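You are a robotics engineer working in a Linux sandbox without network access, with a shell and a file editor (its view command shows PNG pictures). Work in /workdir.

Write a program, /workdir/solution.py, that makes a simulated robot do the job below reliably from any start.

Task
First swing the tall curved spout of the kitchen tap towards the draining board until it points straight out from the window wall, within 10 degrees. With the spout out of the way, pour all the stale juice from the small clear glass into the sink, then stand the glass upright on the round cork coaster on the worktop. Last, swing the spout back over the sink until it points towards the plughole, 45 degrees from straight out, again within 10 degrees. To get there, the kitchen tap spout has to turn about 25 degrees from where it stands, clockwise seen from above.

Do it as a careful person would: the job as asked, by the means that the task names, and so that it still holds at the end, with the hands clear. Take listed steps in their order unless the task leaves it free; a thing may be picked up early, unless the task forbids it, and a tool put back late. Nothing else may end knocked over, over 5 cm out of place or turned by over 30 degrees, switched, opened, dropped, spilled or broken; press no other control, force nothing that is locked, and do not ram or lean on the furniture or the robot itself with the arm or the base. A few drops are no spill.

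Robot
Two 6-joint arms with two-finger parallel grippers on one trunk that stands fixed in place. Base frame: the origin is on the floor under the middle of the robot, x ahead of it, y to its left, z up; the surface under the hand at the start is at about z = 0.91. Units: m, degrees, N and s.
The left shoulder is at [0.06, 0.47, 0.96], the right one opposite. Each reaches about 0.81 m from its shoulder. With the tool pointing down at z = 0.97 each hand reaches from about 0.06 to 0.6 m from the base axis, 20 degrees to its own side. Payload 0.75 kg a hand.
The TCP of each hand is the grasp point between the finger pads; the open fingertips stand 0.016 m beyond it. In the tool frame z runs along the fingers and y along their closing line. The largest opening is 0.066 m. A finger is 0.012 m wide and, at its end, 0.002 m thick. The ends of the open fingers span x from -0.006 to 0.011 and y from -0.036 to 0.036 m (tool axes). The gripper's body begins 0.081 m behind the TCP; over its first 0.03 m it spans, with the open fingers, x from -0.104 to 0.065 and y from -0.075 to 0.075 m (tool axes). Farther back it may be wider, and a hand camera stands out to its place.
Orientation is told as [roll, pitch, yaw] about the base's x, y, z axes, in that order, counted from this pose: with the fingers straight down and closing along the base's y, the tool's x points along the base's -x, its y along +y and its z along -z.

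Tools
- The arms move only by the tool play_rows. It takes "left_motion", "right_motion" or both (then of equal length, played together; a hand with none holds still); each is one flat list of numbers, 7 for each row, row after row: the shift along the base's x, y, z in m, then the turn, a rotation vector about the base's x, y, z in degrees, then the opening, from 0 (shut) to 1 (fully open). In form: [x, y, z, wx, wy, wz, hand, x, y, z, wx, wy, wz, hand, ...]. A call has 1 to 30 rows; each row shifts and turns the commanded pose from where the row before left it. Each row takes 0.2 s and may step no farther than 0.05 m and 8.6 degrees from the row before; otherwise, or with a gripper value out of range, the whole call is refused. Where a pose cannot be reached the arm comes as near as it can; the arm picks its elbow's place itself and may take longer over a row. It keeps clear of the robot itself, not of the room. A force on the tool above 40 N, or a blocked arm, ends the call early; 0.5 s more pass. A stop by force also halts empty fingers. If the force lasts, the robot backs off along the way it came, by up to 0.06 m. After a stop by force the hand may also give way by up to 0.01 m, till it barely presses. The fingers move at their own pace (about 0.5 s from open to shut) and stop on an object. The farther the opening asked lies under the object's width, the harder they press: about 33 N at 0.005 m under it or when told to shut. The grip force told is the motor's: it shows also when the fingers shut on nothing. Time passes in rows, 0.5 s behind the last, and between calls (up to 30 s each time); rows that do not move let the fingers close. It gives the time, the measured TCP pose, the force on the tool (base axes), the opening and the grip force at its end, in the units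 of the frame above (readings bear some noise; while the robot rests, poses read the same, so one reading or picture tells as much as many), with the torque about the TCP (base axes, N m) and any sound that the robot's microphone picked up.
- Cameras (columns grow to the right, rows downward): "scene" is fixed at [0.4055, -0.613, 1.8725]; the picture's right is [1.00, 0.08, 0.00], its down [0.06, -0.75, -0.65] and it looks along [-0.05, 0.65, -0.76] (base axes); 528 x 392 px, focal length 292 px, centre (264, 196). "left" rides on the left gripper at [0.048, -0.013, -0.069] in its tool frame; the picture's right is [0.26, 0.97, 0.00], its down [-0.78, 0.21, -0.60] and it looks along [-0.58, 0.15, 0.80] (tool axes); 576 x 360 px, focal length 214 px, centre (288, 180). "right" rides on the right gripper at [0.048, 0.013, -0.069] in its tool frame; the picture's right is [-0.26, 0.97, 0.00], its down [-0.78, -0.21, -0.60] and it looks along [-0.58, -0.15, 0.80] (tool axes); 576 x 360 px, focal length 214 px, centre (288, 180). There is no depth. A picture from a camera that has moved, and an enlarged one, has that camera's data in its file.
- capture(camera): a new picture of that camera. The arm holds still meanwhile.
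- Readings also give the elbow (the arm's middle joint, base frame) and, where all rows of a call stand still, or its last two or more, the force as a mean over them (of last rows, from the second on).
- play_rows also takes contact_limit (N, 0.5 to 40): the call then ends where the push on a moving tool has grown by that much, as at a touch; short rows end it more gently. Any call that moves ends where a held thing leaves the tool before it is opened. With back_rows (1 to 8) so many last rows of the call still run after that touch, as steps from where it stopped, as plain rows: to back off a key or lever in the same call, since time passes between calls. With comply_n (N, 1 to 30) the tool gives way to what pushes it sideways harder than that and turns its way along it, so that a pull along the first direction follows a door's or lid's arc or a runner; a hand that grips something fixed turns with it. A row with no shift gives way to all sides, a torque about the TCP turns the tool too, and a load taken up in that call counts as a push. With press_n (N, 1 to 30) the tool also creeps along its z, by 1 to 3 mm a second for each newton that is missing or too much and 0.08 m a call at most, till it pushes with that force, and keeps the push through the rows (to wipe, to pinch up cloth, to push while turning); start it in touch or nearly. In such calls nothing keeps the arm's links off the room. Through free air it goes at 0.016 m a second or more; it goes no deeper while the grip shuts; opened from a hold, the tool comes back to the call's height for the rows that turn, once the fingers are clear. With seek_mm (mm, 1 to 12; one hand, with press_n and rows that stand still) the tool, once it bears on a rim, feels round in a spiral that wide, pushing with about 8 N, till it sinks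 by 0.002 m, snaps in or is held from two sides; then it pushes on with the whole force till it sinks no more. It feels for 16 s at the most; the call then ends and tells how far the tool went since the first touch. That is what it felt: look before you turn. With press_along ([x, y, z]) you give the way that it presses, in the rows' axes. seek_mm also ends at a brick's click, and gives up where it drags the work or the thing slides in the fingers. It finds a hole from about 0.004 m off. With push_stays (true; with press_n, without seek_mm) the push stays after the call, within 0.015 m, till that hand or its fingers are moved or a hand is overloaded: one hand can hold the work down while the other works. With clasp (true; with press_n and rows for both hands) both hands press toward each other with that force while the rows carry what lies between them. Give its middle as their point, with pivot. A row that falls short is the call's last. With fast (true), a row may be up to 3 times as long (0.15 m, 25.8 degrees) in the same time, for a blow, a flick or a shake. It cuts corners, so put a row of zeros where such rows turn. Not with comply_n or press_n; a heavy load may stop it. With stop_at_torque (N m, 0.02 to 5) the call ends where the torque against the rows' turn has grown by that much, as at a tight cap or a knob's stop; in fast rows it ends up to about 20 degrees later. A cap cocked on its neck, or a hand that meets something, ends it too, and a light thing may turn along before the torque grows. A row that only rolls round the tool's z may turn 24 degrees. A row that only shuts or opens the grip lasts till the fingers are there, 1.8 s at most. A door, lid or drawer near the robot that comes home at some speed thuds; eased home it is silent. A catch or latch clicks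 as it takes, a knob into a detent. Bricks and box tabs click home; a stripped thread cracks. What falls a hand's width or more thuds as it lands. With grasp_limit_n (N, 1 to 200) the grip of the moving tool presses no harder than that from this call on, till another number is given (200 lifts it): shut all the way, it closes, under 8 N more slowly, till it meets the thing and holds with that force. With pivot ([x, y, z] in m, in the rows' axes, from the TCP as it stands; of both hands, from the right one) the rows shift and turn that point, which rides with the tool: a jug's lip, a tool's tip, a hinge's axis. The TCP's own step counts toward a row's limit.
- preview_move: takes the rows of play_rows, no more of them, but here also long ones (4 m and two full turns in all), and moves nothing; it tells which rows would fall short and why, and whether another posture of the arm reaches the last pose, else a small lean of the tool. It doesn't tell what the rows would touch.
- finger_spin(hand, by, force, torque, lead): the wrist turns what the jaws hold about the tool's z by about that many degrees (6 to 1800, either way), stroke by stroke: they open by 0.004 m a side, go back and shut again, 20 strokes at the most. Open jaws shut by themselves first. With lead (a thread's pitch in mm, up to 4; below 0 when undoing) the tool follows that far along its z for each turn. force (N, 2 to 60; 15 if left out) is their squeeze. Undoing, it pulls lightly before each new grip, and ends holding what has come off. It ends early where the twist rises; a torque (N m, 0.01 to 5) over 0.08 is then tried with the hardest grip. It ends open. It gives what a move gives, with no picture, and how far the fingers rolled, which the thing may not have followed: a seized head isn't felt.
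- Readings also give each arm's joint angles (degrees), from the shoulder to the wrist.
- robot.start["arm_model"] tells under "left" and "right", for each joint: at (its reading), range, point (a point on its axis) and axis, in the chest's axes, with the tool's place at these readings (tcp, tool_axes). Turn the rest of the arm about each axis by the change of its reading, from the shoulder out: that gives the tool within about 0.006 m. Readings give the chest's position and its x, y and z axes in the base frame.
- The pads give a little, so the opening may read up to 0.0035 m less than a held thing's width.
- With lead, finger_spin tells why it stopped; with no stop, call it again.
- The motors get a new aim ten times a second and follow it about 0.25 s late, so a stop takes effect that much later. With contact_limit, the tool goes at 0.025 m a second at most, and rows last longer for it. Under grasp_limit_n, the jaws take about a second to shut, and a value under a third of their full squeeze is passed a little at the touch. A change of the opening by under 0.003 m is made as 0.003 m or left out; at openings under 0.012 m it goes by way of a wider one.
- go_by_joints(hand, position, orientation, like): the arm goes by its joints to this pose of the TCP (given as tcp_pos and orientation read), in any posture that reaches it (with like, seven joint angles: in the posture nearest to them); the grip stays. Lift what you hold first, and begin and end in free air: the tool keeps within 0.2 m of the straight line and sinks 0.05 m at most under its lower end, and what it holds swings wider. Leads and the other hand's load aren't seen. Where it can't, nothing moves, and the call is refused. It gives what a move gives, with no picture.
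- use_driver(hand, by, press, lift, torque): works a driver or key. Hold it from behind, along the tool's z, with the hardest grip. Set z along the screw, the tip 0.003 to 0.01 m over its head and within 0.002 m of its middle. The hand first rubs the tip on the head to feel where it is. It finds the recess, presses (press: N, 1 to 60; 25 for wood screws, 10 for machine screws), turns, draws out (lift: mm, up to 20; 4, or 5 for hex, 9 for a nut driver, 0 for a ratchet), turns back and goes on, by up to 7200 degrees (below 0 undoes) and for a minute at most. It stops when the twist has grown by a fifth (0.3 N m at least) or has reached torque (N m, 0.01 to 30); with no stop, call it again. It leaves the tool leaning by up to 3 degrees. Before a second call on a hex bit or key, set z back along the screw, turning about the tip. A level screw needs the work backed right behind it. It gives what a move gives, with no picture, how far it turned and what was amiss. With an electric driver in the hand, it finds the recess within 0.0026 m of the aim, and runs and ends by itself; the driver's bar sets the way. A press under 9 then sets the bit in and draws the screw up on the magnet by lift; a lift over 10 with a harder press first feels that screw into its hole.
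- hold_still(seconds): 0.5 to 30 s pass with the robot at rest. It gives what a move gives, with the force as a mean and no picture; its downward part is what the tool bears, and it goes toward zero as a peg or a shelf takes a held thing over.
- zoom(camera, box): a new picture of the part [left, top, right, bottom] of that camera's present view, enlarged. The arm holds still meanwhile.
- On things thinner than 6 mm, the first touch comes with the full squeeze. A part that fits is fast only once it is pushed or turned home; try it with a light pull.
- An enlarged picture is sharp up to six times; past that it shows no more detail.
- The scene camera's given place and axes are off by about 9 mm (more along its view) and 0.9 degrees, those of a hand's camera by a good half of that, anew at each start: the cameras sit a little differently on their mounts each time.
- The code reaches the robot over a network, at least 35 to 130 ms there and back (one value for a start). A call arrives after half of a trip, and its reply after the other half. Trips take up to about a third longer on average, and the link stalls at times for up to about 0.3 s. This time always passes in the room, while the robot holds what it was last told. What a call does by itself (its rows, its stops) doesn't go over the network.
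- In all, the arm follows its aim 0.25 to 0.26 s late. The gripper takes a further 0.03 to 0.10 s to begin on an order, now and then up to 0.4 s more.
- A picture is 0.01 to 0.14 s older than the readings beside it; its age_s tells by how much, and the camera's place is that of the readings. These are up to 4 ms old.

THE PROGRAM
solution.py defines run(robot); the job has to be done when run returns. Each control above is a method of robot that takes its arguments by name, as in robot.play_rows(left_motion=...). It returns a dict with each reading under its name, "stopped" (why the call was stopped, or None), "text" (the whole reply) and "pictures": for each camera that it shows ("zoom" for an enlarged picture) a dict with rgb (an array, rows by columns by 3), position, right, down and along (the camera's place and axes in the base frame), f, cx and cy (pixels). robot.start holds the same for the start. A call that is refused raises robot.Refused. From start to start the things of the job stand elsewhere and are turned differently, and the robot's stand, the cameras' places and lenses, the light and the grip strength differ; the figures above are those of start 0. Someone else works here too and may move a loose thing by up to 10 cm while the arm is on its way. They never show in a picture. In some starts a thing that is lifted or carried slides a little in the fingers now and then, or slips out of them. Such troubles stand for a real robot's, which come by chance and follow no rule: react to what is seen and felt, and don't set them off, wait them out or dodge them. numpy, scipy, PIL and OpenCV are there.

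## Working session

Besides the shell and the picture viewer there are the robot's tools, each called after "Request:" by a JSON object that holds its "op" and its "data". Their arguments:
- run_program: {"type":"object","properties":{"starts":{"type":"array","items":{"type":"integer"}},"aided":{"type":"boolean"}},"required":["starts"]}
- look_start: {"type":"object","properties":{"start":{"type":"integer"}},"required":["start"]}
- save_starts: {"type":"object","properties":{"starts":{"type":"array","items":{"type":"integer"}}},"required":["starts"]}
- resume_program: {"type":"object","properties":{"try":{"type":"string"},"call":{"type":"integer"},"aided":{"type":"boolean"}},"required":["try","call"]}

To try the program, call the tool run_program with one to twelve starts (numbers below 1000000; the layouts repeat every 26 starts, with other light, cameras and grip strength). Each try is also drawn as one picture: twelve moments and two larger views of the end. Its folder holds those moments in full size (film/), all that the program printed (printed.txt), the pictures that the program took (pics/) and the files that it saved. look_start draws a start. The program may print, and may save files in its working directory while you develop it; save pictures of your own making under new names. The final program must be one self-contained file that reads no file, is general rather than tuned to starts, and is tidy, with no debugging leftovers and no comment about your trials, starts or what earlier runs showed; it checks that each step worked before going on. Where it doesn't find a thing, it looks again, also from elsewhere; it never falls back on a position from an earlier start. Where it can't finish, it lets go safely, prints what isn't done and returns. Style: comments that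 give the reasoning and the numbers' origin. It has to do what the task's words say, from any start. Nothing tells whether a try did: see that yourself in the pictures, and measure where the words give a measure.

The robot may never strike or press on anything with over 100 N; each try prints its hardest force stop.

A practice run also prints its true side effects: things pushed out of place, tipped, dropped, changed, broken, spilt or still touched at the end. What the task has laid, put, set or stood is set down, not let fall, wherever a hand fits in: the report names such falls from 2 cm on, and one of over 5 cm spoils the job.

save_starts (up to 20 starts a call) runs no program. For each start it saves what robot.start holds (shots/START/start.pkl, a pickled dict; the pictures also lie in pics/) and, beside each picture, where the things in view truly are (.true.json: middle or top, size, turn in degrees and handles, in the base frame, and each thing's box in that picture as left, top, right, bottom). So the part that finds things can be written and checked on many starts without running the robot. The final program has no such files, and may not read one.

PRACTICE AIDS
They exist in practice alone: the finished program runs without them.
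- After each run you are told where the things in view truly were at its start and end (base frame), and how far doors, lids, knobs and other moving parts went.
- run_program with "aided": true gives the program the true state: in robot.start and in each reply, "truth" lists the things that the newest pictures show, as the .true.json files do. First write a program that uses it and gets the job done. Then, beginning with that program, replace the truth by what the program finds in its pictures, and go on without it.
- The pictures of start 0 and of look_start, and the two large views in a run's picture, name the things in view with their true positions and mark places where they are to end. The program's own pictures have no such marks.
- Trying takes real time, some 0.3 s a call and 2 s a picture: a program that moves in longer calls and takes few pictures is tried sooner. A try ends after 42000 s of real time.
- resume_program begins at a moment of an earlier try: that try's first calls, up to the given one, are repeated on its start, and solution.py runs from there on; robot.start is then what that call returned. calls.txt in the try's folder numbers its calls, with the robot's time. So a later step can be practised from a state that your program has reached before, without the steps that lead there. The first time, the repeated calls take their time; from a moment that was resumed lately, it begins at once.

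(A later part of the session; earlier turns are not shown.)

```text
  spout 9.6
83.7 swing left err [-74.1  82.3  -8.2] [  0.2   1.5 -20.6] stopped in row 4 (left hand): the force on the tool passed its limit at 40 N (the readings are from after the stop); the commanded pose is now the measured one [14.9, -5.2, 4.2] 0.0 0.1 [21.8, -6.1, 0.0, 102.3, -164.9, 4.9, 165.0] 
  spout 23.4 in tool [-9.1 -5.6 33.8]
grip left 0.0657 0.0 None [2.0, -1.7, 2.1]
87.6  left err [1.  3.  8.8] [-0.1 -0.9 -0.1] None [12.2, -4.7, 4.3] 0.0657 0.1 [21.3, -25.3, 0.0, 118.4, -168.2, 2.6, 168.0] 
88.4  left err [ 153.4 -151.3   36.4] [ -7.8 -43.2 -19.8] None [12.6, -4.5, 2.7] 0.0657 0.1 [21.2, -26.0, 0.0, 118.8, -164.8, 1.5, 164.6] 
  spout 23.4

start 4: the program ran to its end; ended at 93 s after 88 calls; force stops 0; side effects: none; picture: runs/006_start4/film.png
truly, at the start (base frame, m): kitchen tap spout middle [0.696, 0.309, 1.279], turned to 25.0 degrees (shut 0.0, open 60.0); small glass middle [0.313, -0.084, 0.948], turned 140.0 degrees; kitchen sink top [0.56, 0.098, 0.748], turned -90.0 degrees; coaster middle [0.363, -0.43, 0.913], turned -115.0 degrees; cutlery top drawer middle [0.476, -0.458, 0.779], slid to 0.0 (shut 0.0, open 0.42); dish cloth middle [0.667, 0.489, 0.932], its own corners [[0.576, 0.519, 0.918], [0.657, 0.452, 0.918], [0.791, 0.464, 0.918], [0.705, 0.522, 0.957]], 28% lying open
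truly, at the end (base frame, m): kitchen tap spout middle [0.689, 0.334, 1.279], turned to 7.3 degrees (shut 0.0, open 60.0); small glass middle [0.37, -0.432, 0.954], turned 77.0 degrees; kitchen sink top [0.56, 0.098, 0.748], turned -90.0 degrees; coaster middle [0.363, -0.43, 0.913], turned -115.0 degrees; cutlery top drawer middle [0.476, -0.458, 0.779], slid to 0.0 (shut 0.0, open 0.42)
truly, parts that move: kitchen tap spout turns from 0 (shut) to 60 (open) degrees: 25 at the start, 5.2 to 25 on the way, 7.3 at the end; cutlery top drawer slides from 0 (shut) to 420 (open) mm: 0 at the start, 0 to 0 on the way, 0 at the end; kitchen tap lever turns from 0 (shut) to 40 (open) degrees: 0 at the start, 0 to 0 on the way, 0 at the end; cutlery second drawer slides from 0 (shut) to 420 (open) mm: 0 at the start, 0 to 0 on the way, 0 at the end
0.051 31.2 [7.3, -33.0, 0.0, 149.4, 0.7, 16.7, -1.0] 
65.0  right err [ 1.6 -0.6 -0.9] [-0.   0.2 -0.4] None [-9.6, -2.8, -3.8] 0.051 30.8 [7.7, -32.5, 0.0, 148.3, -1.7, 16.5, 2.0] 
   glass c1 [0.362, -0.434, 0.979] tilt 7 foot 0.937 in tool [ 2.8 -3.1 -1.5] coaster [0.363, -0.43]
66.3  right err [ 3.   0.5 50.9] [-0.2  0.3 -0.2] stopped in row 3 (right hand): the force on the tool changed by as much as was asked; the commanded pose now lies on the row's line, as far along as the tool got [-2.2, 0.6, -6.4] 0.051 31.0 [7.8, -31.7, 0.0, 148.5, -1.7, 15.5, 1.8] 
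   glass c2 [0.363, -0.433, 0.976] tilt 7 foot 0.934 in tool [ 3.  -3.1 -1.9] coaster [0.363, -0.43]
grip right 0.066 0.0 None [1.2, 0.7, -2.5]
70.4  right err [4.8 0.9 4.1] [ 0.3 -0.7  0.1] None [11.0, 1.9, 2.3] 0.066 0.1 [7.6, -49.8, 0.0, 150.5, -0.1, 31.0, 0.2] 
71.6  right err [-0.8 -0.2 -5.5] [-0.2  0.7 -0.2] None [4.2, -0.9, -8.4] 0.066 0.0 [8.6, -54.0, 0.0, 139.6, -1.7, 47.5, 1.9] 
73.2  right err [-1.4  1.6  4.7] [ 0.5 -1.1  0.3] None [-5.7, 2.3, -10.5] 0.066 0.1 [-10.3, -31.1, 0.0, 96.8, 4.2, 93.6, -9.5] 
   glass end [0.37, -0.432, 0.954] tilt 0 foot 0.916 in tool [ 16.3  64.2 241.5] coaster [0.363, -0.43]
75.3  left err [ 4.5 -1.1 -8.2] [0.  1.3 0.1] None [2.6, -2.5, -7.7] 0.0656 0.0 [11.2, -28.5, 0.0, 106.4, -167.4, -39.2, 166.6] 
76.0  left err [0.4 0.7 0.5] [0.  0.4 0. ] None [3.4, -2.5, -5.3] 0.0656 0.1 [11.0, -29.2, 0.0, 105.7, -167.2, -39.9, 166.2] 
77.8  left err [-19.1   6.8  15.9] [1.1 1.7 0.1] None [1.0, 3.2, 3.9] 0.0656 0.2 [12.9, -23.1, 0.0, 113.4, -103.2, -7.1, 102.6] 
78.8  left err [ 0.8  1.6 -1.1] [ 0.6 -0.2  0.4] None [-1.3, -1.7, 3.9] 0.0656 0.0 [13.3, -19.0, 0.0, 114.5, -49.1, -8.3, 48.1] 
80.3  left err [-0.8 -0.9 -7.3] [-0.3  0.8 -0. ] None [-12.3, 7.2, -3.9] 0.0656 0.2 [14.9, -5.9, 0.0, 102.5, -41.1, -7.7, 41.4] 
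81.1  left err [ 0.5 -0.9 -0.4] [-0.2  0.   0.2] None [-11.9, 6.5, -4.2] 0.0656 0.1 [14.9, -5.8, 0.0, 101.6, -40.5, -7.5, 40.4] 
grip left 0.0197 10.2 None [-9.9, 1.9, 0.1]
  spout 5.2
86.7 swing left err [-58.2 113.5   1.5] [  0.7  -0.2 -18.2] None [-9.8, 5.8, 0.0] 0.0196 9.5 [17.2, -5.3, 0.0, 100.6, -10.7, -5.5, 9.9] 
  spout 7.3 in tool [ 1.6  7.4 -4.1]
grip left 0.066 0.1 None [-0.1, -0.1, -1.0]
90.6  left err [ 8.7 -5.4 -7.3] [-0.7  1.5  0.1] None [12.2, -4.5, 2.1] 0.066 0.0 [17.5, -22.2, 0.0, 117.4, -9.1, -4.1, 9.4] 
93.0  left err [-5.3  1.8  3. ] [-0.4 -0.2 -0.2] None [3.4, -1.1, -6.3] 0.066 0.1 [-2.0, -46.3, 0.0, 109.9, 2.0, 71.2, -2.0] 
  spout 7.3

start 5: the program ran to its end; ended at 99 s after 88 calls; force stops 0; side effects: none; picture: runs/006_start5/film.png
truly, at the start (base frame, m): kitchen tap spout middle [0.696, 0.309, 1.279], turned to 25.0 degrees (shut 0.0, open 60.0); small glass middle [0.295, -0.153, 0.948], turned -19.0 degrees; kitchen sink top [0.56, 0.098, 0.748], turned -90.0 degrees; coaster middle [0.414, -0.381, 0.913], turned 52.0 degrees; cutlery top drawer middle [0.476, -0.458, 0.779], slid to 0.0 (shut 0.0, open 0.42); dish cloth middle [0.667, 0.489, 0.932], its own corners [[0.576, 0.519, 0.918], [0.657, 0.452, 0.918], [0.791, 0.464, 0.918], [0.705, 0.522, 0.957]], 28% lying open
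truly, at the end (base frame, m): kitchen tap spout middle [0.712, 0.286, 1.279], turned to 44.8 degrees (shut 0.0, open 60.0); small glass middle [0.417, -0.381, 0.954], turned -56.0 degrees; kitchen sink top [0.56, 0.098, 0.748], turned -90.0 degrees; coaster middle [0.414, -0.381, 0.913], turned 52.0 degrees
truly, parts that move: kitchen tap spout turns from 0 (shut) to 60 (open) degrees: 25 at the start, 9.7 to 44.8 on the way, 44.8 at the end; cutlery top drawer slides from 0 (shut) to 420 (open) mm: 0 at the start, 0 to 0 on the way, 0 at the end; kitchen tap lever turns from 0 (shut) to 40 (open) degrees: 0 at the start, 0 to 0 on the way, 0 at the end
[14.2, -19.8, 0.0, 140.2, 0.1, 13.1, -0.1] 
68.4  right err [ 1.7  0.3 -0.3] [ 0.2 -0.1 -0.5] None [-11.8, -3.7, -2.8] 0.0514 32.4 [14.3, -19.2, 0.0, 138.9, -2.2, 12.2, 2.7] 
   glass c1 [0.418, -0.382, 0.978] tilt 1 foot 0.94 in tool [ 0.7 -1.8  3.2] coaster [0.414, -0.381]
69.8  right err [ 4.2  0.7 53.2] [ 0.1 -0.4 -0.4] stopped in row 3 (right hand): the force on the tool changed by as much as was asked; the commanded pose now lies on the row's line, as far along as the tool got [-1.0, -1.3, -4.5] 0.0514 32.5 [14.3, -18.5, 0.0, 138.9, -2.1, 11.3, 2.4] 
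   glass c2 [0.42, -0.381, 0.977] tilt 1 foot 0.938 in tool [ 0.6 -1.1  2.6] coaster [0.414, -0.381]
grip right 0.066 0.0 None [-5.4, -0.5, -4.7]
73.1  right err [6.3 1.3 3.3] [ 0.  -0.3  0. ] None [11.2, 3.3, 1.1] 0.066 0.1 [13.7, -33.8, 0.0, 142.8, 1.6, 22.5, -1.9] 
74.4  right err [-3.2 -1.9 -8.6] [-0.1  0.7 -0.2] None [3.0, -1.4, -9.6] 0.066 0.0 [13.5, -40.9, 0.0, 134.8, 0.9, 38.5, -1.1] 
76.4  right err [-0.5  1.7  7. ] [ 0.  -1.4  0.3] None [-7.4, 3.0, -13.4] 0.066 0.0 [-9.8, -31.0, 0.0, 96.4, 3.6, 93.6, -9.2] 
   glass end [0.417, -0.381, 0.954] tilt 0 foot 0.916 in tool [-25.  116.7 260. ] coaster [0.414, -0.381]
78.0  left err [ 3.  -1.4 -6.1] [0.2 0.5 0.1] None [-0.2, 0.2, -6.6] 0.066 0.1 [13.9, -28.3, 0.0, 106.3, -171.1, -38.0, 170.3] 
78.8  left err [ 1.5 -0.3 -1.9] [-0.1  0.7  0.1] None [1.7, -3.0, -7.4] 0.066 0.1 [13.6, -28.4, 0.0, 105.5, -170.7, -39.1, 170.3] 
80.8  left err [-19.1   6.6  14.7] [1.6 1.9 0.1] None [0.7, 3.5, 3.4] 0.066 0.3 [14.9, -22.5, 0.0, 112.9, -111.2, -5.4, 110.2] 
81.8  left err [-15.5   4.9  12.4] [ 0.9  1.4 -0.2] None [0.9, 0.3, 1.1] 0.066 0.1 [14.9, -21.7, 0.0, 113.1, -92.2, -5.2, 91.6] 
83.6  left err [-0.7  2.8 -9.8] [0.4 1.1 0.5] None [-11.2, 5.3, -2.7] 0.066 0.2 [16.1, -5.4, 0.0, 102.1, -32.1, -6.5, 31.9] 
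84.4  left err [-0.2 -1.  -0.2] [-0.2  0.   0.1] None [-11.5, 6.0, -4.6] 0.066 0.0 [16.4, -5.2, 0.0, 100.9, -31.0, -6.6, 31.0] 
grip left 0.021 8.3 None [-7.5, 3.4, -0.5]
  spout 9.9
92.3 swing left err [ 3.5  5.6 -3.4] [0.7 0.3 0.1] None [-12.5, 14.0, -1.3] 0.0211 9.1 [36.2, 19.2, 0.0, 69.1, 92.8, -36.3, -93.9] 
  spout 44.8 in tool [-3.4 -5.  -4. ]
grip left 0.066 0.1 None [-10.6, 9.2, -3.7]
95.5  left err [ 7.1 -5.6 -8.9] [ 1.3  0.7 -0.2] None [12.7, -10.6, 4.2] 0.066 0.2 [44.9, 5.6, 0.0, 89.4, 86.5, -44.9, -86.0] 
98.9  left err [ 0.1 -3.2 12.9] [-0.9 -1.6  2.8] None [3.0, -5.0, -7.5] 0.066 0.1 [4.7, -45.3, 0.0, 108.2, 175.0, -70.9, -172.6] 
  spout 44.8

start 6: the program ran to its end; ended at 92 s after 88 calls; force stops 0; side effects: none; picture: runs/006_start6/film.png
truly, at the start (base frame, m): kitchen tap spout middle [0.696, 0.309, 1.279], turned to 25.0 degrees (shut 0.0, open 60.0); small glass middle [0.291, -0.2, 0.948], turned -53.0 degrees; kitchen sink top [0.56, 0.098, 0.748], turned -90.0 degrees; coaster middle [0.426, -0.35, 0.913], turned -124.0 degrees; cutlery top drawer middle [0.476, -0.458, 0.779], slid to 0.0 (shut 0.0, open 0.42); dish cloth middle [0.667, 0.489, 0.932], its own corners [[0.576, 0.519, 0.918], [0.657, 0.452, 0.918], [0.791, 0.464, 0.918], [0.705, 0.522, 0.957]], 28% lying open
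truly, at the end (base frame, m): kitchen tap spout middle [0.689, 0.331, 1.279], turned to 9.2 degrees (shut 0.0, open 60.0); small glass middle [0.425, -0.346, 0.954], turned -84.0 degrees; kitchen sink top [0.56, 0.098, 0.748], turned -90.0 degrees; coaster middle [0.426, -0.35, 0.913], turned -124.0 degrees; dish cloth middle [0.667, 0.489, 0.932], its own corners [[0.576, 0.519, 0.918], [0.657, 0.452, 0.918], [0.791, 0.464, 0.918], [0.705, 0.522, 0.957]], 28% lying open; kitchen tap lever middle [0.772, 0.285, 0.986], turned to 0.0 degrees (shut 0.0, open 40.0)
truly, parts that move: kitchen tap spout turns from 0 (shut) to 60 (open) degrees: 25 at the start, 8.8 to 25 on the way, 9.2 at the end; cutlery top drawer slides from 0 (shut) to 420 (open) mm: 0 at the start, 0 to 0 on the way, 0 at the end; kitchen tap lever turns from 0 (shut) to 40 (open) degrees: 0 at the start, 0 to 0 on the way, 0 at the end; cutlery second drawer slides from 0 (shut) to 420 (open) mm: 0 at the start, 0 to 0 on the way, 0 at the end
, 136.4, -1.3, 12.0, 1.3] 
65.0  right err [-0.3  0.1 -1.8] [-0.2  0.3  0.2] None [-10.9, -2.8, -4.9] 0.0528 32.2 [18.1, -15.3, 0.0, 135.6, 0.9, 12.0, -1.1] 
   glass c1 [0.423, -0.348, 0.975] tilt 1 foot 0.937 in tool [4.4 2.7 1.4] coaster [0.426, -0.35]
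66.4  right err [ 1.5  0.6 50.5] [-0.2  0.3  0.3] stopped in row 4 (right hand): the force on the tool changed by as much as was asked; the commanded pose now lies on the row's line, as far along as the tool got [-0.8, -0.9, -3.9] 0.0528 32.5 [18.1, -14.6, 0.0, 135.6, 1.1, 11.4, -1.4] 
   glass c2 [0.425, -0.347, 0.972] tilt 1 foot 0.934 in tool [4.4 3.1 1.8] coaster [0.426, -0.35]
grip right 0.0658 0.0 None [0.0, 0.8, 0.3]
69.7  right err [3.1 1.1 1.9] [ 0.1 -0.3 -0.1] None [13.1, 3.7, 0.3] 0.0658 0.0 [18.3, -29.9, 0.0, 140.9, -0.1, 20.7, 0.0] 
71.0  right err [-0.7 -0.3 -7.2] [-0.3  0.9 -0.2] None [2.3, -1.7, -10.2] 0.0658 0.0 [18.4, -35.9, 0.0, 132.0, -0.3, 36.8, 0.3] 
73.1  right err [0.  2.5 9.1] [ 0.4 -1.4  0. ] None [-5.9, 2.9, -13.0] 0.0658 0.0 [-9.7, -30.8, 0.0, 95.8, 3.8, 94.0, -8.7] 
   glass end [0.425, -0.346, 0.954] tilt 0 foot 0.916 in tool [-30.4 149.9 265.5] coaster [0.426, -0.35]
74.9  left err [ 4.2 -1.4 -9.6] [0.2 1.1 0.2] None [2.2, -2.9, -9.8] 0.0656 0.0 [13.9, -28.0, 0.0, 106.4, -171.4, -38.2, 170.7] 
75.7  left err [-0.1 -0.1  0.5] [0.1 0.3 0.2] None [2.5, -2.9, -8.6] 0.0656 0.1 [13.7, -28.8, 0.0, 105.4, -171.2, -39.2, 170.5] 
77.5  left err [-19.6   6.1  16.9] [ 1.4  1.9 -0.4] None [1.8, 3.3, 4.5] 0.0656 0.1 [14.6, -22.5, 0.0, 112.5, -111.7, -6.2, 110.8] 
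78.6  left err [ 0.9  2.4 -1. ] [ 0.6 -0.2  0.7] None [0.7, -2.0, 6.3] 0.0656 0.1 [15.1, -18.4, 0.0, 114.0, -37.0, -6.9, 36.2] 
80.1  left err [-0.3 -0.2 -7.6] [-0.9  0.9  0.1] None [-13.5, 7.4, -6.9] 0.0656 0.0 [16.2, -5.2, 0.0, 101.8, -31.9, -7.1, 32.7] 
81.1  left err [ 0.7 -1.5 -1.5] [ 0.3  0.1 -0.5] None [-12.7, 5.9, -6.1] 0.0656 0.1 [16.1, -5.1, 0.0, 100.8, -38.3, -7.0, 37.8] 
grip left 0.0187 9.0 None [-10.1, 4.1, -0.4]
  spout 8.8
86.4 swing left err [-56.7 111.9   0.9] [ -0.2   0.2 -19.3] None [-12.2, 9.1, -0.4] 0.0189 9.0 [16.7, -4.9, 0.0, 100.2, -26.9, -5.6, 26.9] 
  spout 9.2 in tool [ 0.9  2.2 -3. ]
grip left 0.0659 0.1 None [-0.8, 0.8, -2.5]
90.7  left err [ 6.9 -6.3 -3.3] [ 0.8 -0.  -0.4] None [12.8, -4.6, 3.5] 0.0659 0.1 [16.2, -22.2, 0.0, 117.1, -38.5, -5.7, 37.7] 
91.9  left err [ 170.6 -127.6   30.6] [ -6.8 -42.4 -17.7] None [13.7, -5.4, 4.3] 0.0659 0.0 [16.2, -24.2, 0.0, 117.9, -57.9, -2.7, 57.6] 
  spout 9.2

start 7: the program ran to its end; ended at 90 s after 88 calls; force stops 0; side effects: none; picture: runs/006_start7/film.png
truly, at the start (base frame, m): kitchen tap spout middle [0.696, 0.309, 1.279], turned to 25.0 degrees (shut 0.0, open 60.0); small glass middle [0.38, -0.257, 0.948], turned -145.0 degrees; kitchen sink top [0.56, 0.098, 0.748], turned -90.0 degrees; coaster middle [0.414, -0.361, 0.913], turned -75.0 degrees; cutlery top drawer middle [0.476, -0.458, 0.779], slid to 0.0 (shut 0.0, open 0.42); dish cloth middle [0.667, 0.489, 0.932], its own corners [[0.576, 0.519, 0.918], [0.657, 0.452, 0.918], [0.791, 0.464, 0.918], [0.705, 0.522, 0.957]], 28% lying open
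truly, at the end (base frame, m): kitchen tap spout middle [0.69, 0.328, 1.279], turned to 11.4 degrees (shut 0.0, open 60.0); small glass middle [0.415, -0.361, 0.954], turned -162.0 degrees; kitchen sink top [0.56, 0.098, 0.748], turned -90.0 degrees; coaster middle [0.414, -0.361, 0.913], turned -75.0 degrees; dish cloth middle [0.667, 0.489, 0.932], its own corners [[0.576, 0.519, 0.918], [0.657, 0.452, 0.918], [0.791, 0.464, 0.918], [0.705, 0.522, 0.957]], 28% lying open; kitchen tap lever middle [0.772, 0.285, 0.986], turned to 0.0 degrees (shut 0.0, open 40.0)
truly, parts that move: kitchen tap spout turns from 0 (shut) to 60 (open) degrees: 25 at the start, 9 to 25.7 on the way, 11.4 at the end; cutlery top drawer slides from 0 (shut) to 420 (open) mm: 0 at the start, 0 to 0 on the way, 0 at the end; kitchen tap lever turns from 0 (shut) to 40 (open) degrees: 0 at the start, 0 to 0 on the way, 0 at the end; cutlery second drawer slides from 0 (shut) to 420 (open) mm: 0 at the start, 0 to 0 on the way, 0 at the end
3, -18.5, 0.0, 138.8, -0.8, 12.9, 0.8] 
65.1  right err [1.2 1.3 0. ] [0.1 0.2 0. ] None [-10.0, -3.7, -2.4] 0.055 32.3 [17.3, -18.1, 0.0, 137.7, -0.1, 12.6, 0.3] 
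   glass c1 [0.414, -0.361, 0.978] tilt 0 foot 0.94 in tool [ 3.2 -0.9  0.9] coaster [0.414, -0.361]
66.3  right err [ 1.9  2.3 51.3] [ 0.2  0.4 -0. ] stopped in row 3 (right hand): the force on the tool changed by as much as was asked; the commanded pose now lies on the row's line, as far along as the tool got [-3.2, -1.5, -6.3] 0.055 32.5 [17.3, -17.4, 0.0, 137.9, 0.3, 11.9, 0.0] 
   glass c2 [0.415, -0.361, 0.974] tilt 1 foot 0.936 in tool [ 3.5 -1.9  1.1] coaster [0.414, -0.361]
grip right 0.066 0.1 None [0.5, -0.6, 1.6]
70.0  right err [5.6 2.2 3. ] [ 0.2 -0.5  0.1] None [12.0, 3.4, 0.1] 0.066 0.0 [17.4, -32.8, 0.0, 142.5, 0.3, 22.1, -0.2] 
71.3  right err [-1.6 -1.1 -5.8] [-0.1  0.7 -0.4] None [3.2, 3.5, -7.0] 0.066 0.0 [17.5, -39.4, 0.0, 133.5, -0.5, 38.7, 0.7] 
73.1  right err [-1.3  2.1  7.7] [-0.1 -1.5  0.2] None [-6.0, 2.8, -10.4] 0.066 0.1 [-9.6, -31.2, 0.0, 96.3, 3.5, 93.7, -8.9] 
   glass end [0.415, -0.361, 0.954] tilt 0 foot 0.916 in tool [-23.  136.9 260. ] coaster [0.414, -0.361]
74.6  left err [ 2.6 -1.1 -4.9] [ 0.2  0.7 -0.1] None [-0.4, 0.9, -8.8] 0.066 0.1 [13.0, -28.5, 0.0, 106.0, -169.8, -38.8, 168.9] 
75.4  left err [ 1.5  1.2 -2. ] [-0.   0.7  0.3] None [3.8, -0.1, -2.8] 0.066 0.0 [12.7, -28.7, 0.0, 105.6, -169.7, -39.4, 169.2] 
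77.2  left err [-19.    5.9  15.3] [ 1.5  1.9 -0.3] None [2.4, 2.7, 4.3] 0.066 0.0 [14.2, -22.5, 0.0, 112.8, -109.0, -6.3, 108.1] 
78.3  left err [ 2.2  1.6 -1.2] [ 0.5 -0.2  0.6] None [0.8, -2.0, 4.9] 0.066 0.1 [14.6, -18.3, 0.0, 114.0, -41.3, -7.5, 40.5] 
79.8  left err [-0.8  1.7 -8.5] [-1.   1.   0.1] None [-12.4, 5.7, -5.2] 0.066 0.0 [15.5, -5.5, 0.0, 102.4, -36.0, -7.6, 37.0] 
80.5  left err [ 1.  -0.  -0.3] [0.3 0.1 0. ] None [-12.4, 6.7, -6.2] 0.066 0.0 [15.7, -5.3, 0.0, 100.8, -39.2, -6.8, 38.6] 
grip left 0.0215 8.1 None [-6.4, 4.2, 0.0]
  spout 9.8
85.8 swing left err [-56.2 107.1   0. ] [  0.7  -0.2 -17.9] None [-9.5, 5.9, 0.0] 0.0215 8.6 [18.2, -4.5, 0.0, 100.1, 3.2, -5.6, -3.9] 
  spout 11.3 in tool [-0.  -0.1 -1.2]
grip left 0.066 0.0 None [-9.2, 4.0, -2.8]
88.8  left err [ 5.3 -5.2 -0.5] [ 0.2  0.1 -0.2] None [11.6, -3.5, 3.3] 0.066 0.2 [19.1, -22.2, 0.0, 117.0, 11.5, -4.8, -12.3] 
89.9  left err [ 168.  -134.8   31.4] [ -6.3 -42.5 -17.4] None [11.3, -3.3, 2.6] 0.066 0.1 [18.5, -24.3, 0.0, 117.9, 18.2, -1.3, -18.8] 
  spout 11.4

start 8: the program ran to its end; ended at 86 s after 88 calls; force stops 0; side effects: none; picture: runs/006_start8/film.png
truly, at the start (base frame, m): kitchen tap spout middle [0.696, 0.309, 1.279], turned to 25.0 degrees (shut 0.0, open 60.0); small glass middle [0.317, -0.033, 0.948], turned -61.0 degrees; kitchen sink top [0.56, 0.098, 0.748], turned -90.0 degrees; coaster middle [0.337, -0.438, 0.913], turned -80.0 degrees; cutlery top drawer middle [0.476, -0.458, 0.779], slid to 0.0 (shut 0.0, open 0.42); dish cloth middle [0.667, 0.489, 0.932], its own corners [[0.576, 0.519, 0.918], [0.657, 0.452, 0.918], [0.791, 0.464, 0.918], [0.705, 0.522, 0.957]], 28% lying open
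truly, at the end (base frame, m): kitchen tap spout middle [0.692, 0.319, 1.279], turned to 17.9 degrees (shut 0.0, open 60.0); small glass middle [0.342, -0.437, 0.954], turned -107.0 degrees; kitchen sink top [0.56, 0.098, 0.748], turned -90.0 degrees; coaster middle [0.337, -0.438, 0.913], turned -80.0 degrees; dish cloth middle [0.667, 0.489, 0.932], its own corners [[0.576, 0.519, 0.918], [0.657, 0.452, 0.918], [0.791, 0.464, 0.918], [0.705, 0.522, 0.957]], 28% lying open; kitchen tap lever middle [0.772, 0.285, 0.986], turned to 0.0 degrees (shut 0.0, open 40.0); cutlery top drawer middle [0.476, -0.458, 0.779], slid to 0.0 (shut 0.0, open 0.42)
truly, parts that move: kitchen tap spout turns from 0 (shut) to 60 (open) degrees: 25 at the start, 7.4 to 25 on the way, 17.9 at the end; cutlery top drawer slides from 0 (shut) to 420 (open) mm: 0 at the start, 0 to 0 on the way, 0 at the end; kitchen tap lever turns from 0 (shut) to 40 (open) degrees: 0 at the start, 0 to 0 on the way, 0 at the end; cutlery second drawer slides from 0 (shut) to 420 (open) mm: 0 at the start, 0 to 0 on the way, 0 at the end
9, 0.3] 
62.3  right err [ 1.4  1.  -1.3] [-0.2  0.2  0.7] None [-10.6, 0.9, -3.8] 0.0508 29.0 [6.4, -39.4, 0.0, 152.1, 1.8, 19.5, -2.5] 
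   glass c1 [0.338, -0.437, 0.978] tilt 4 foot 0.938 in tool [1.5 0.1 0.8] coaster [0.337, -0.438]
63.6  right err [ 4.6  1.2 51. ] [-0.2 -0.1  0.5] stopped in row 3 (right hand): the force on the tool changed by as much as was asked; the commanded pose now lies on the row's line, as far along as the tool got [3.3, 1.9, -4.8] 0.0508 28.8 [6.4, -38.3, 0.0, 152.3, 1.3, 18.0, -1.9] 
   glass c2 [0.341, -0.437, 0.975] tilt 4 foot 0.935 in tool [ 1.9 -0.1  0.9] coaster [0.337, -0.438]
grip right 0.0658 0.0 None [-1.8, -1.6, 0.9]
67.5  right err [3.  1.4 4. ] [ 0.6 -0.1  0.1] None [9.4, 0.4, 2.5] 0.0658 0.1 [6.0, -57.5, 0.0, 152.7, 1.5, 36.6, -1.8] 
68.7  right err [-0.6 -1.  -6.4] [-0.1  0.6 -0.3] None [3.6, 3.2, -7.0] 0.0658 0.0 [6.4, -60.3, 0.0, 141.6, -0.1, 51.3, -0.5] 
70.3  right err [-1.9  1.7  4.4] [-0.1 -1.   0.3] None [-6.5, 2.4, -10.7] 0.0658 0.1 [-9.7, -31.2, 0.0, 96.9, 3.5, 93.6, -9.2] 
   glass end [0.342, -0.437, 0.954] tilt 0 foot 0.916 in tool [ 41.3  61.5 230.8] coaster [0.337, -0.438]
71.1  left err [ 45.7 -26.7  -2. ] [ -7.5 -22.2   4. ] None [2.8, -2.1, -1.0] 0.066 0.0 [18.4, -24.7, 0.0, 118.3, -128.9, 3.0, 129.2] 
71.9  left err [ 45.3 -27.3  -3.7] [ -7.5 -21.7   3.7] None [2.8, -3.6, -1.8] 0.066 0.0 [18.3, -24.7, 0.0, 118.3, -126.8, 2.4, 127.1] 
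72.7  left err [-29.5   1.   -3.7] [0.4 2.2 3.8] None [-5.6, -2.7, -5.7] 0.066 0.0 [18.2, -24.7, 0.0, 118.2, -124.0, 2.3, 124.4] 
73.5  left err [-29.2   1.4   0.6] [0.2 1.9 3.6] None [-12.3, -0.4, -6.5] 0.066 0.1 [17.9, -24.7, 0.0, 117.6, -122.8, 1.8, 123.2] 
75.1  left err [-68.1  16.2   0.8] [0.2 1.9 3.3] None [-11.2, 2.6, -4.3] 0.066 0.0 [17.8, -19.2, 0.0, 113.1, -151.4, 2.3, 151.9] 
76.0  left err [-51.8   9.4  -1.3] [0.5 1.4 2.9] None [-13.5, 3.0, -6.7] 0.066 0.2 [17.8, -15.9, 0.0, 110.9, -169.4, 3.6, 169.3] 
grip left 0.0 25.8 None [-9.9, 0.7, -5.8]
  spout 7.4
82.0 swing left err [-70.  110.6  -2.3] [  0.    0.6 -17.8] None [-12.9, 4.8, -6.9] 0.0 26.1 [18.5, -7.2, 0.0, 102.9, -171.9, 5.1, 172.0] 
  spout 14.2 in tool [-2.5 -8.4 18.3]
grip left 0.0658 0.2 None [-12.0, 3.6, -7.4]
84.9  left err [ 7.  -0.9  0.4] [-0.1  0.1  0.1] None [11.7, -3.3, 5.1] 0.0658 0.0 [18.6, -24.9, 0.0, 118.8, -164.6, 3.4, 164.7] 
85.8  left err [ 159.7 -130.7   31.8] [ -7.1 -42.7 -16.9] None [11.6, -3.7, 4.6] 0.0658 0.0 [18.3, -26.2, 0.0, 119.4, -164.7, 1.4, 165.1] 
  spout 17.9

start 10: the program ran to its end; ended at 90 s after 88 calls; force stops 0; side effects: none; picture: runs/006_start10/film.png
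truly, at the start (base frame, m): kitchen tap spout middle [0.696, 0.309, 1.279], turned to 25.0 degrees (shut 0.0, open 60.0); small glass middle [0.334, -0.057, 0.948], turned 69.0 degrees; kitchen sink top [0.56, 0.098, 0.748], turned -90.0 degrees; coaster middle [0.335, -0.398, 0.913], turned 65.0 degrees; cutlery top drawer middle [0.476, -0.458, 0.779], slid to 0.0 (shut 0.0, open 0.42); dish cloth middle [0.667, 0.489, 0.932], its own corners [[0.576, 0.519, 0.918], [0.657, 0.452, 0.918], [0.791, 0.464, 0.918], [0.705, 0.522, 0.957]], 28% lying open
truly, at the end (base frame, m): kitchen tap spout middle [0.688, 0.338, 1.279], turned to 4.5 degrees (shut 0.0, open 60.0); small glass middle [0.363, -0.393, 0.954], turned 49.0 degrees; kitchen sink top [0.56, 0.098, 0.748], turned -90.0 degrees; coaster middle [0.336, -0.399, 0.913], turned 65.0 degrees
truly, parts that move: kitchen tap spout turns from 0 (shut) to 60 (open) degrees: 25 at the start, 2.7 to 25 on the way, 4.5 at the end; cutlery top drawer slides from 0 (shut) to 420 (open) mm: 0 at the start, 0 to 0 on the way, 0 at the end; kitchen tap lever turns from 0 (shut) to 40 (open) degrees: 0 at the start, 0 to 0 on the way, 0 at the end
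52.7, -1.4, 18.6, 1.8] 
64.3  right err [ 0.8  0.3 -1.5] [0.1 0.3 0.1] None [-5.0, -0.1, -8.9] 0.053 27.6 [14.6, -38.1, 0.0, 151.4, 0.4, 19.0, -0.4] 
   glass c1 [0.348, -0.388, 0.98] tilt 1 foot 0.941 in tool [-10.    6.3  10.2] coaster [0.335, -0.398]
65.6  right err [ 1.1 -0.2 50.6] [ 0.   0.4 -0. ] stopped in row 4 (right hand): the force on the tool changed by as much as was asked; the commanded pose now lies on the row's line, as far along as the tool got [-1.8, 1.5, -7.7] 0.053 27.2 [14.3, -37.6, 0.0, 151.8, 1.4, 18.3, -1.5] 
   glass c2 [0.348, -0.388, 0.977] tilt 1 foot 0.939 in tool [-9.8  6.9 10.1] coaster [0.335, -0.398]
grip right 0.0659 0.0 None [-0.6, -1.9, -3.4]
68.4  right err [4.4 0.3 5. ] [ 0.4 -0.7 -0.3] None [8.5, -0.2, 4.1] 0.0659 0.0 [13.6, -56.7, 0.0, 152.4, 1.1, 35.8, -1.4] 
69.6  right err [-0.1  2.5 -6.6] [-0.2  0.4  0. ] None [3.7, -1.2, -8.8] 0.0659 0.0 [16.0, -59.4, 0.0, 141.3, -1.4, 50.9, 1.5] 
71.4  right err [-2.4  0.7  5.2] [ 0.1 -0.6  0.3] None [-6.3, 2.8, -12.2] 0.0659 0.1 [-10.1, -30.9, 0.0, 96.5, 3.7, 94.2, -9.5] 
   glass end [0.363, -0.393, 0.954] tilt 0 foot 0.916 in tool [ 19.6 105.5 239.8] coaster [0.336, -0.399]
73.2  left err [  5.5  -0.2 -10.8] [0.4 1.3 0.7] None [2.3, -3.1, -9.6] 0.0659 0.0 [11.2, -28.6, 0.0, 106.9, -168.3, -38.8, 167.2] 
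74.2  left err [-1.5 -0.3  2.2] [-0.2 -0.2 -0.6] None [3.4, -1.3, -3.6] 0.0659 0.0 [10.3, -29.8, 0.0, 106.1, -165.3, -39.7, 164.3] 
76.1  left err [-5.9  2.1 16.5] [ 0.1 -1.8  0.4] None [0.1, -2.3, 4.8] 0.0659 0.2 [13.0, -20.6, 0.0, 113.6, -55.3, -8.0, 54.5] 
76.8  left err [-0.7  0.7  0.7] [-0.4 -0.   0.3] None [-0.5, -2.4, 4.9] 0.0659 0.1 [13.0, -19.3, 0.0, 114.6, -51.2, -8.6, 51.2] 
78.3  left err [  0.7   0.9 -11.8] [ 0.1  1.  -0.2] None [-13.2, 7.2, -2.7] 0.0659 0.1 [14.1, -5.8, 0.0, 103.1, -44.8, -8.7, 44.6] 
79.0  left err [ 1.6 -0.6 -2.9] [ 0.2  0.3 -0.1] None [-10.9, 6.8, -3.3] 0.0659 0.0 [14.4, -5.7, 0.0, 101.6, -46.2, -7.9, 45.8] 
grip left 0.0169 7.8 None [-6.5, 0.9, -0.1]
  spout 2.7
84.6 swing left err [-56.7 120.    2.4] [  0.6  -0.  -17.5] None [-7.5, 7.4, -1.3] 0.0169 8.1 [16.5, -5.4, 0.0, 100.5, -11.5, -5.1, 10.8] 
  spout 4.4 in tool [ 2.5 10.5 -7.7]
grip left 0.0654 0.1 None [-7.7, 3.9, -1.1]
87.6  left err [ 6.7 -5.4 -2.8] [-0.1  0.5  0. ] None [13.1, -5.0, 4.6] 0.0654 0.0 [16.8, -22.8, 0.0, 117.3, -11.4, -4.0, 11.0] 
89.8  left err [-4.3  3.9  1.6] [ 0.   0.2 -0.2] None [3.3, -2.0, -8.6] 0.0654 0.1 [-2.6, -46.0, 0.0, 109.9, 2.0, 71.3, -2.6] 
  spout 4.5

start 11: the program ran to its end; ended at 93 s after 88 calls; force stops 0; side effects: none; picture: runs/006_start11/film.png
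truly, at the start (base frame, m): kitchen tap spout middle [0.696, 0.309, 1.279], turned to 25.0 degrees (shut 0.0, open 60.0); small glass middle [0.41, -0.202, 0.948], turned 100.0 degrees; kitchen sink top [0.56, 0.098, 0.748], turned -90.0 degrees; coaster middle [0.421, -0.397, 0.913], turned -80.0 degrees; cutlery top drawer middle [0.476, -0.458, 0.779], slid to 0.0 (shut 0.0, open 0.42); dish cloth middle [0.667, 0.489, 0.932], its own corners [[0.576, 0.519, 0.918], [0.657, 0.452, 0.918], [0.791, 0.464, 0.918], [0.705, 0.522, 0.957]], 28% lying open
truly, at the end (base frame, m): kitchen tap spout middle [0.722, 0.277, 1.279], turned to 53.6 degrees (shut 0.0, open 60.0); small glass middle [0.422, -0.396, 0.954], turned 75.0 degrees; kitchen sink top [0.56, 0.098, 0.748], turned -90.0 degrees; coaster middle [0.421, -0.397, 0.913], turned -80.0 degrees
truly, parts that move: kitchen tap spout turns from 0 (shut) to 60 (open) degrees: 25 at the start, 12.3 to 53.6 on the way, 53.6 at the end; cutlery top drawer slides from 0 (shut) to 420 (open) mm: 0 at the start, 0 to 0 on the way, 0 at the end; kitchen tap lever turns from 0 (shut) to 40 (open) degrees: 0 at the start, 0 to 0 on the way, 0 at the end
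0.5, 11.8, -0.9] 
63.6  right err [ 1.8 -0.2 -0.4] [-0.  0. -0.] None [-9.0, -2.8, -5.6] 0.0517 27.3 [11.3, -18.5, 0.0, 138.3, 0.5, 12.2, -0.7] 
   glass c1 [0.421, -0.395, 0.978] tilt 0 foot 0.94 in tool [2.8 2.5 0.8] coaster [0.421, -0.397]
64.8  right err [ 2.9 -0.6 52.2] [-0.1  0.3 -0.3] stopped in row 3 (right hand): the force on the tool changed by as much as was asked; the commanded pose now lies on the row's line, as far along as the tool got [-2.3, -0.4, -5.3] 0.0517 27.2 [11.3, -17.9, 0.0, 138.2, -0.4, 12.1, 0.4] 
   glass c2 [0.422, -0.396, 0.976] tilt 0 foot 0.938 in tool [2.7 1.9 0.3] coaster [0.421, -0.397]
grip right 0.0658 0.1 None [0.3, 0.5, -0.5]
68.3  right err [5.3 1.1 3. ] [ 0.1 -0.4 -0.2] None [12.3, 1.9, -0.5] 0.0658 0.0 [11.3, -33.4, 0.0, 142.6, -0.5, 22.7, 0.6] 
69.6  right err [-3.   0.3 -8.2] [-0.1  0.7  0.3] None [2.6, 1.6, -8.2] 0.0658 0.1 [11.2, -40.0, 0.0, 134.2, 0.4, 38.8, -0.6] 
71.4  right err [-1.4  1.4  8.7] [ 0.2 -1.7  0.2] None [-6.6, 2.1, -11.9] 0.0658 0.1 [-10.1, -31.2, 0.0, 96.2, 4.0, 93.6, -9.4] 
   glass end [0.422, -0.396, 0.954] tilt 0 foot 0.916 in tool [-28.  101.5 264.1] coaster [0.421, -0.397]
72.2  left err [ 40.  -14.3   1. ] [ -8.7 -22.2   3.2] None [1.2, -1.7, -1.5] 0.0656 0.1 [19.1, -24.8, 0.0, 118.2, -135.3, 3.0, 136.6] 
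73.1  left err [ 40.  -14.3  -0.6] [ -8.8 -21.7   3.1] None [3.2, -2.5, -1.6] 0.0656 0.1 [18.9, -24.9, 0.0, 118.1, -132.7, 2.3, 134.2] 
73.9  left err [-35.2  13.2   1.4] [-0.8  1.9  2.8] None [-8.7, 2.3, -3.9] 0.0656 0.1 [18.8, -24.9, 0.0, 117.9, -132.2, 2.1, 133.6] 
74.7  left err [-32.5  11.4   2.3] [-0.3  1.8  2.5] None [-9.9, 2.2, -3.8] 0.0656 0.0 [18.8, -24.3, 0.0, 117.2, -135.0, 1.7, 135.9] 
76.3  left err [-32.9   8.1  -0.2] [0.4 0.9 1.4] None [-11.3, 2.9, -5.2] 0.0656 0.1 [18.9, -10.8, 0.0, 106.1, -175.7, 4.3, 175.6] 
77.5  left err [-15.9   2.5  -0.1] [0.2 0.3 1.4] None [-11.0, 2.6, -4.3] 0.0656 0.0 [18.9, -7.4, 0.0, 102.9, -176.3, 5.1, 176.1] 
grip left 0.0 0.9 None [-7.9, 3.3, -1.5]
  spout 16.7
86.3 swing left err [ 1.2  6.1 -0.5] [ 0.5 -0.3  0.6] None [-12.4, 12.4, -5.5] 0.0 0.1 [36.4, 18.9, 0.0, 69.3, -88.2, 37.0, 86.9] 
  spout 51.1 in tool [ -0.6 -21.2  15.2]
grip left 0.0658 0.0 None [-13.8, 9.8, -6.1]
89.3  left err [  6.4  -9.1 -12.8] [ 1.1  1.  -0.2] None [13.7, -11.4, 3.8] 0.0658 0.0 [45.8, 6.0, 0.0, 89.5, -94.3, 46.3, 95.2] 
92.6  left err [-4.   5.7 13.6] [-0.8 -0.7  0.8] None [3.1, -0.7, -6.6] 0.0658 0.1 [-3.4, -45.4, 0.0, 107.6, 2.5, 72.2, -1.9] 
  spout 53.6

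start 15: the program ran to its end; ended at 97 s after 88 calls; force stops 0; side effects: none; picture: runs/006_start15/film.png
truly, at the start (base frame, m): kitchen tap spout middle [0.696, 0.309, 1.279], turned to 25.0 degrees (shut 0.0, open 60.0); small glass middle [0.281, -0.118, 0.948], turned 0.0 degrees; kitchen sink top [0.56, 0.098, 0.748], turned -90.0 degrees; coaster middle [0.419, -0.368, 0.913], turned 163.0 degrees; cutlery top drawer middle [0.476, -0.458, 0.779], slid to 0.0 (shut 0.0, open 0.42); dish cloth middle [0.667, 0.489, 0.932], its own corners [[0.576, 0.519, 0.918], [0.657, 0.452, 0.918], [0.791, 0.464, 0.918], [0.705, 0.522, 0.957]], 28% lying open
truly, at the end (base frame, m): kitchen tap spout middle [0.701, 0.299, 1.279], turned to 32.8 degrees (shut 0.0, open 60.0); small glass middle [0.419, -0.366, 0.954], turned -43.0 degrees; kitchen sink top [0.56, 0.098, 0.748], turned -90.0 degrees; coaster middle [0.419, -0.368, 0.913], turned 163.0 degrees
truly, parts that move: kitchen tap spout turns from 0 (shut) to 60 (open) degrees: 25 at the start, 11.4 to 51.1 on the way, 32.8 at the end; cutlery top drawer slides from 0 (shut) to 420 (open) mm: 0 at the start, 0 to 0 on the way, 0 at the end; kitchen tap lever turns from 0 (shut) to 40 (open) degrees: 0 at the start, 0 to 0 on the way, 0 at the end; cutlery second drawer slides from 0 (shut) to 420 (open) mm: 0 at the start, 0 to 0 on the way, 0 at the end
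.8, 12.4, -1.0] 
67.3  right err [ 1.  -1.  -2.8] [-0.2  0.3 -0.1] None [-9.4, -3.8, -3.8] 0.0521 24.8 [15.7, -17.4, 0.0, 137.7, -0.1, 12.1, -0.1] 
   glass c1 [0.416, -0.367, 0.977] tilt 0 foot 0.939 in tool [ 3.1  3.  -1.6] coaster [0.419, -0.368]
68.8  right err [ 4.4  0.  53.1] [ 0.3 -0.7 -0.2] stopped in row 4 (right hand): the force on the tool changed by as much as was asked; the commanded pose now lies on the row's line, as far along as the tool got [-0.8, 0.8, -3.9] 0.0521 24.7 [15.7, -16.9, 0.0, 137.6, -0.2, 10.7, 0.3] 
   glass c2 [0.419, -0.365, 0.977] tilt 1 foot 0.939 in tool [ 3.8  4.1 -1.2] coaster [0.419, -0.368]
grip right 0.066 0.1 None [0.2, -1.6, 2.7]
72.0  right err [4.8 1.5 0.9] [-0.1  0.1  0.3] None [12.6, 4.1, 1.0] 0.066 0.0 [15.5, -32.1, 0.0, 142.2, 0.3, 21.1, -0.6] 
73.4  right err [-1.9 -1.8 -8.4] [-0.2  1.1 -0.3] None [3.0, -0.9, -9.9] 0.066 0.1 [15.5, -38.7, 0.0, 133.6, -0.4, 37.4, 0.5] 
75.3  right err [-1.4  2.3  8.6] [ 0.3 -1.8  0.2] None [-7.1, 2.4, -13.0] 0.066 0.0 [-10.0, -31.3, 0.0, 96.4, 4.0, 93.5, -9.2] 
   glass end [0.419, -0.366, 0.954] tilt 0 foot 0.916 in tool [-24.9 130.1 263.3] coaster [0.419, -0.368]
76.2  left err [ 41.  -14.3  -2.6] [ -8.2 -22.    3.2] None [-1.9, -1.4, -5.8] 0.066 0.1 [18.4, -25.0, 0.0, 118.6, -142.8, 2.5, 143.7] 
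77.0  left err [ 41.  -14.1  -2.6] [ -8.2 -21.9   3.4] None [2.1, -2.0, -1.3] 0.066 0.1 [18.4, -25.0, 0.0, 118.6, -140.8, 2.4, 141.8] 
77.9  left err [-34.   13.1   0.6] [-0.3  1.6  3.2] None [-10.8, 2.1, -7.3] 0.066 0.0 [18.4, -25.0, 0.0, 118.2, -140.1, 2.3, 140.9] 
78.7  left err [-31.5  12.2   0.2] [-0.3  1.7  3.1] None [-10.8, 3.2, -4.9] 0.066 0.0 [18.4, -24.5, 0.0, 117.7, -138.5, 2.3, 139.3] 
80.3  left err [-48.   14.9  -0.8] [-0.   1.4  2.1] None [-11.5, 2.1, -4.4] 0.066 0.1 [18.6, -14.2, 0.0, 109.3, -168.6, 3.8, 169.1] 
81.3  left err [-32.3   9.   -0.5] [0.2 1.  2. ] None [-10.3, 3.9, -4.3] 0.066 0.0 [18.6, -11.0, 0.0, 106.4, -172.1, 4.4, 172.2] 
grip left 0.0 0.0 None [-9.3, 2.6, -4.8]
  spout 11.4
90.2 swing left err [ -8.5 -20.1  -1.3] [ 0.3 -0.  -2.7] None [-21.3, 7.0, -5.9] 0.0 0.0 [38.6, 19.2, 0.0, 68.8, -87.3, 35.9, 86.3] 
  spout 51.1 in tool [-1.3  6.4 24.9]
grip left 0.0631 0.1 None [-11.5, -15.2, 2.7]
93.3  left err [27.5 38.4 -9.2] [1.6 0.7 5.2] None [15.0, -10.9, 3.9] 0.0658 0.1 [42.5, 4.9, 0.0, 90.2, -94.1, 45.2, 94.7] 
96.5  left err [-4.   6.8 11.5] [-0.7 -0.3  0.8] None [2.3, -1.7, -8.5] 0.0658 0.2 [-3.7, -45.4, 0.0, 107.8, 2.6, 72.4, -2.4] 
  spout 32.8

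start 16: the program ran to its end; ended at 85 s after 88 calls; force stops 0; side effects: none; picture: runs/006_start16/film.png
truly, at the start (base frame, m): kitchen tap spout middle [0.696, 0.309, 1.279], turned to 25.0 degrees (shut 0.0, open 60.0); small glass middle [0.286, -0.01, 0.948], turned 128.0 degrees; kitchen sink top [0.56, 0.098, 0.748], turned -90.0 degrees; coaster middle [0.485, -0.211, 0.913], turned -80.0 degrees; cutlery top drawer middle [0.476, -0.458, 0.779], slid to 0.0 (shut 0.0, open 0.42); dish cloth middle [0.667, 0.489, 0.932], its own corners [[0.576, 0.519, 0.918], [0.657, 0.452, 0.918], [0.791, 0.464, 0.918], [0.705, 0.522, 0.957]], 28% lying open
truly, at the end (base frame, m): kitchen tap spout middle [0.688, 0.336, 1.279], turned to 6.1 degrees (shut 0.0, open 60.0); small glass middle [0.499, -0.191, 0.954], turned 124.0 degrees; kitchen sink top [0.56, 0.098, 0.748], turned -90.0 degrees; coaster middle [0.485, -0.211, 0.913], turned -80.0 degrees; dish cloth middle [0.667, 0.489, 0.932], its own corners [[0.576, 0.519, 0.918], [0.657, 0.452, 0.918], [0.791, 0.464, 0.918], [0.705, 0.522, 0.957]], 28% lying open; kitchen tap lever middle [0.772, 0.285, 0.986], turned to 0.0 degrees (shut 0.0, open 40.0)
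truly, parts that move: kitchen tap spout turns from 0 (shut) to 60 (open) degrees: 25 at the start, 6.1 to 25 on the way, 6.1 at the end; cutlery top drawer slides from 0 (shut) to 420 (open) mm: 0 at the start, 0 to 0 on the way, 0 at the end; kitchen tap lever turns from 0 (shut) to 40 (open) degrees: 0 at the start, 0 to 0 on the way, 0 at the end; sink cupboard door turns from 0 (shut) to 98 (open) degrees: 0 at the start, 0 to 0 on the way, 0 at the end
, -0.4] 
60.5  right err [ 1.7 -1.  -1.1] [-0.3 -0.1 -0.1] None [-13.2, -8.4, -1.6] 0.0552 22.8 [31.2, 5.0, 0.0, 112.8, -0.8, 14.4, 0.5] 
   glass c1 [0.49, -0.195, 0.98] tilt 1 foot 0.941 in tool [-7.9 12.8  8.5] coaster [0.485, -0.211]
62.1  right err [ 4.1  0.8 46.4] [-0.1  0.1 -0.1] stopped in row 5 (right hand): the force on the tool changed by as much as was asked; the commanded pose now lies on the row's line, as far along as the tool got [-3.3, -1.3, -5.3] 0.0552 22.1 [31.2, 6.1, 0.0, 112.9, -0.3, 13.1, 0.2] 
   glass c2 [0.492, -0.193, 0.972] tilt 1 foot 0.934 in tool [-7.4 13.2  8.7] coaster [0.485, -0.211]
grip right 0.066 0.1 None [-3.8, -0.8, -0.7]
65.1  right err [5.7 2.3 2.3] [-0.3 -0.2 -0.2] None [13.7, 6.8, -1.2] 0.066 0.0 [31.2, -6.1, 0.0, 120.9, -0.5, 17.3, 0.3] 
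66.3  right err [-2.3 -2.  -8.4] [-0.4  0.4  0.1] None [-0.4, -0.8, -9.5] 0.066 0.1 [31.1, -13.2, 0.0, 115.9, 0.2, 30.0, -0.4] 
69.1  right err [-1.   2.5 15. ] [ 0.3 -1.7  0.2] None [-7.0, 3.0, -12.8] 0.066 0.1 [-9.9, -30.6, 0.0, 94.5, 4.0, 94.8, -8.9] 
   glass end [0.499, -0.191, 0.954] tilt 0 foot 0.916 in tool [-97.2 304.6 299.7] coaster [0.485, -0.211]
69.9  left err [ 45.5 -30.9  -4.2] [ -7.5 -21.4   3.1] None [-0.4, -2.0, -4.7] 0.066 0.0 [17.6, -24.8, 0.0, 118.3, -143.8, 1.3, 144.1] 
70.7  left err [ 45.6 -30.7  -4.2] [ -7.5 -21.4   3.1] None [2.6, -3.2, -2.1] 0.066 0.1 [17.6, -24.8, 0.0, 118.3, -143.2, 1.2, 143.6] 
71.5  left err [-29.7  -3.3  -4. ] [0.4 2.4 3.2] None [-0.6, -1.9, -6.0] 0.066 0.1 [17.6, -24.9, 0.0, 118.3, -142.8, 1.2, 143.2] 
72.2  left err [-29.5  -2.7  -4. ] [0.3 2.4 3.2] None [-5.8, -0.8, -6.9] 0.066 0.1 [17.5, -24.9, 0.0, 118.2, -142.2, 1.2, 142.6] 
73.8  left err [-79.2  16.1   0.6] [0.6 2.1 3.2] None [-12.9, 2.3, -5.1] 0.066 0.0 [17.6, -21.6, 0.0, 115.0, -144.9, 1.4, 145.0] 
74.9  left err [-64.3   9.7   0.8] [0.2 1.7 2.9] None [-10.5, 2.2, -4.6] 0.066 0.0 [17.6, -18.6, 0.0, 112.7, -167.9, 2.5, 168.3] 
grip left 0.0 1.5 None [-9.0, -2.6, -2.3]
  spout 6.1
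80.3 swing left err [-103.3  130.5   -1.5] [  5.3   0.7 -17.1] None [-14.0, 0.5, -4.8] 0.0 1.6 [17.4, -14.3, 0.0, 109.4, -175.7, 3.6, 170.5] 
  spout 6.1 in tool [-1.8  8.7 42.3]
grip left 0.066 0.1 None [-1.4, -2.7, 2.5]
83.8  left err [23.6 -6.9 -0.5] [ 0.2 -0.1 -0.2] None [13.8, -4.2, 5.2] 0.066 0.1 [17.3, -28.9, 0.0, 121.0, -169.5, 0.6, 164.1] 
84.6  left err [ 146.8 -120.1   35.2] [ -1.9 -44.  -18.4] None [14.4, -4.9, 5.0] 0.066 0.0 [17.3, -29.2, 0.0, 121.2, -169.0, 0.5, 164.0] 
  spout 6.1
```

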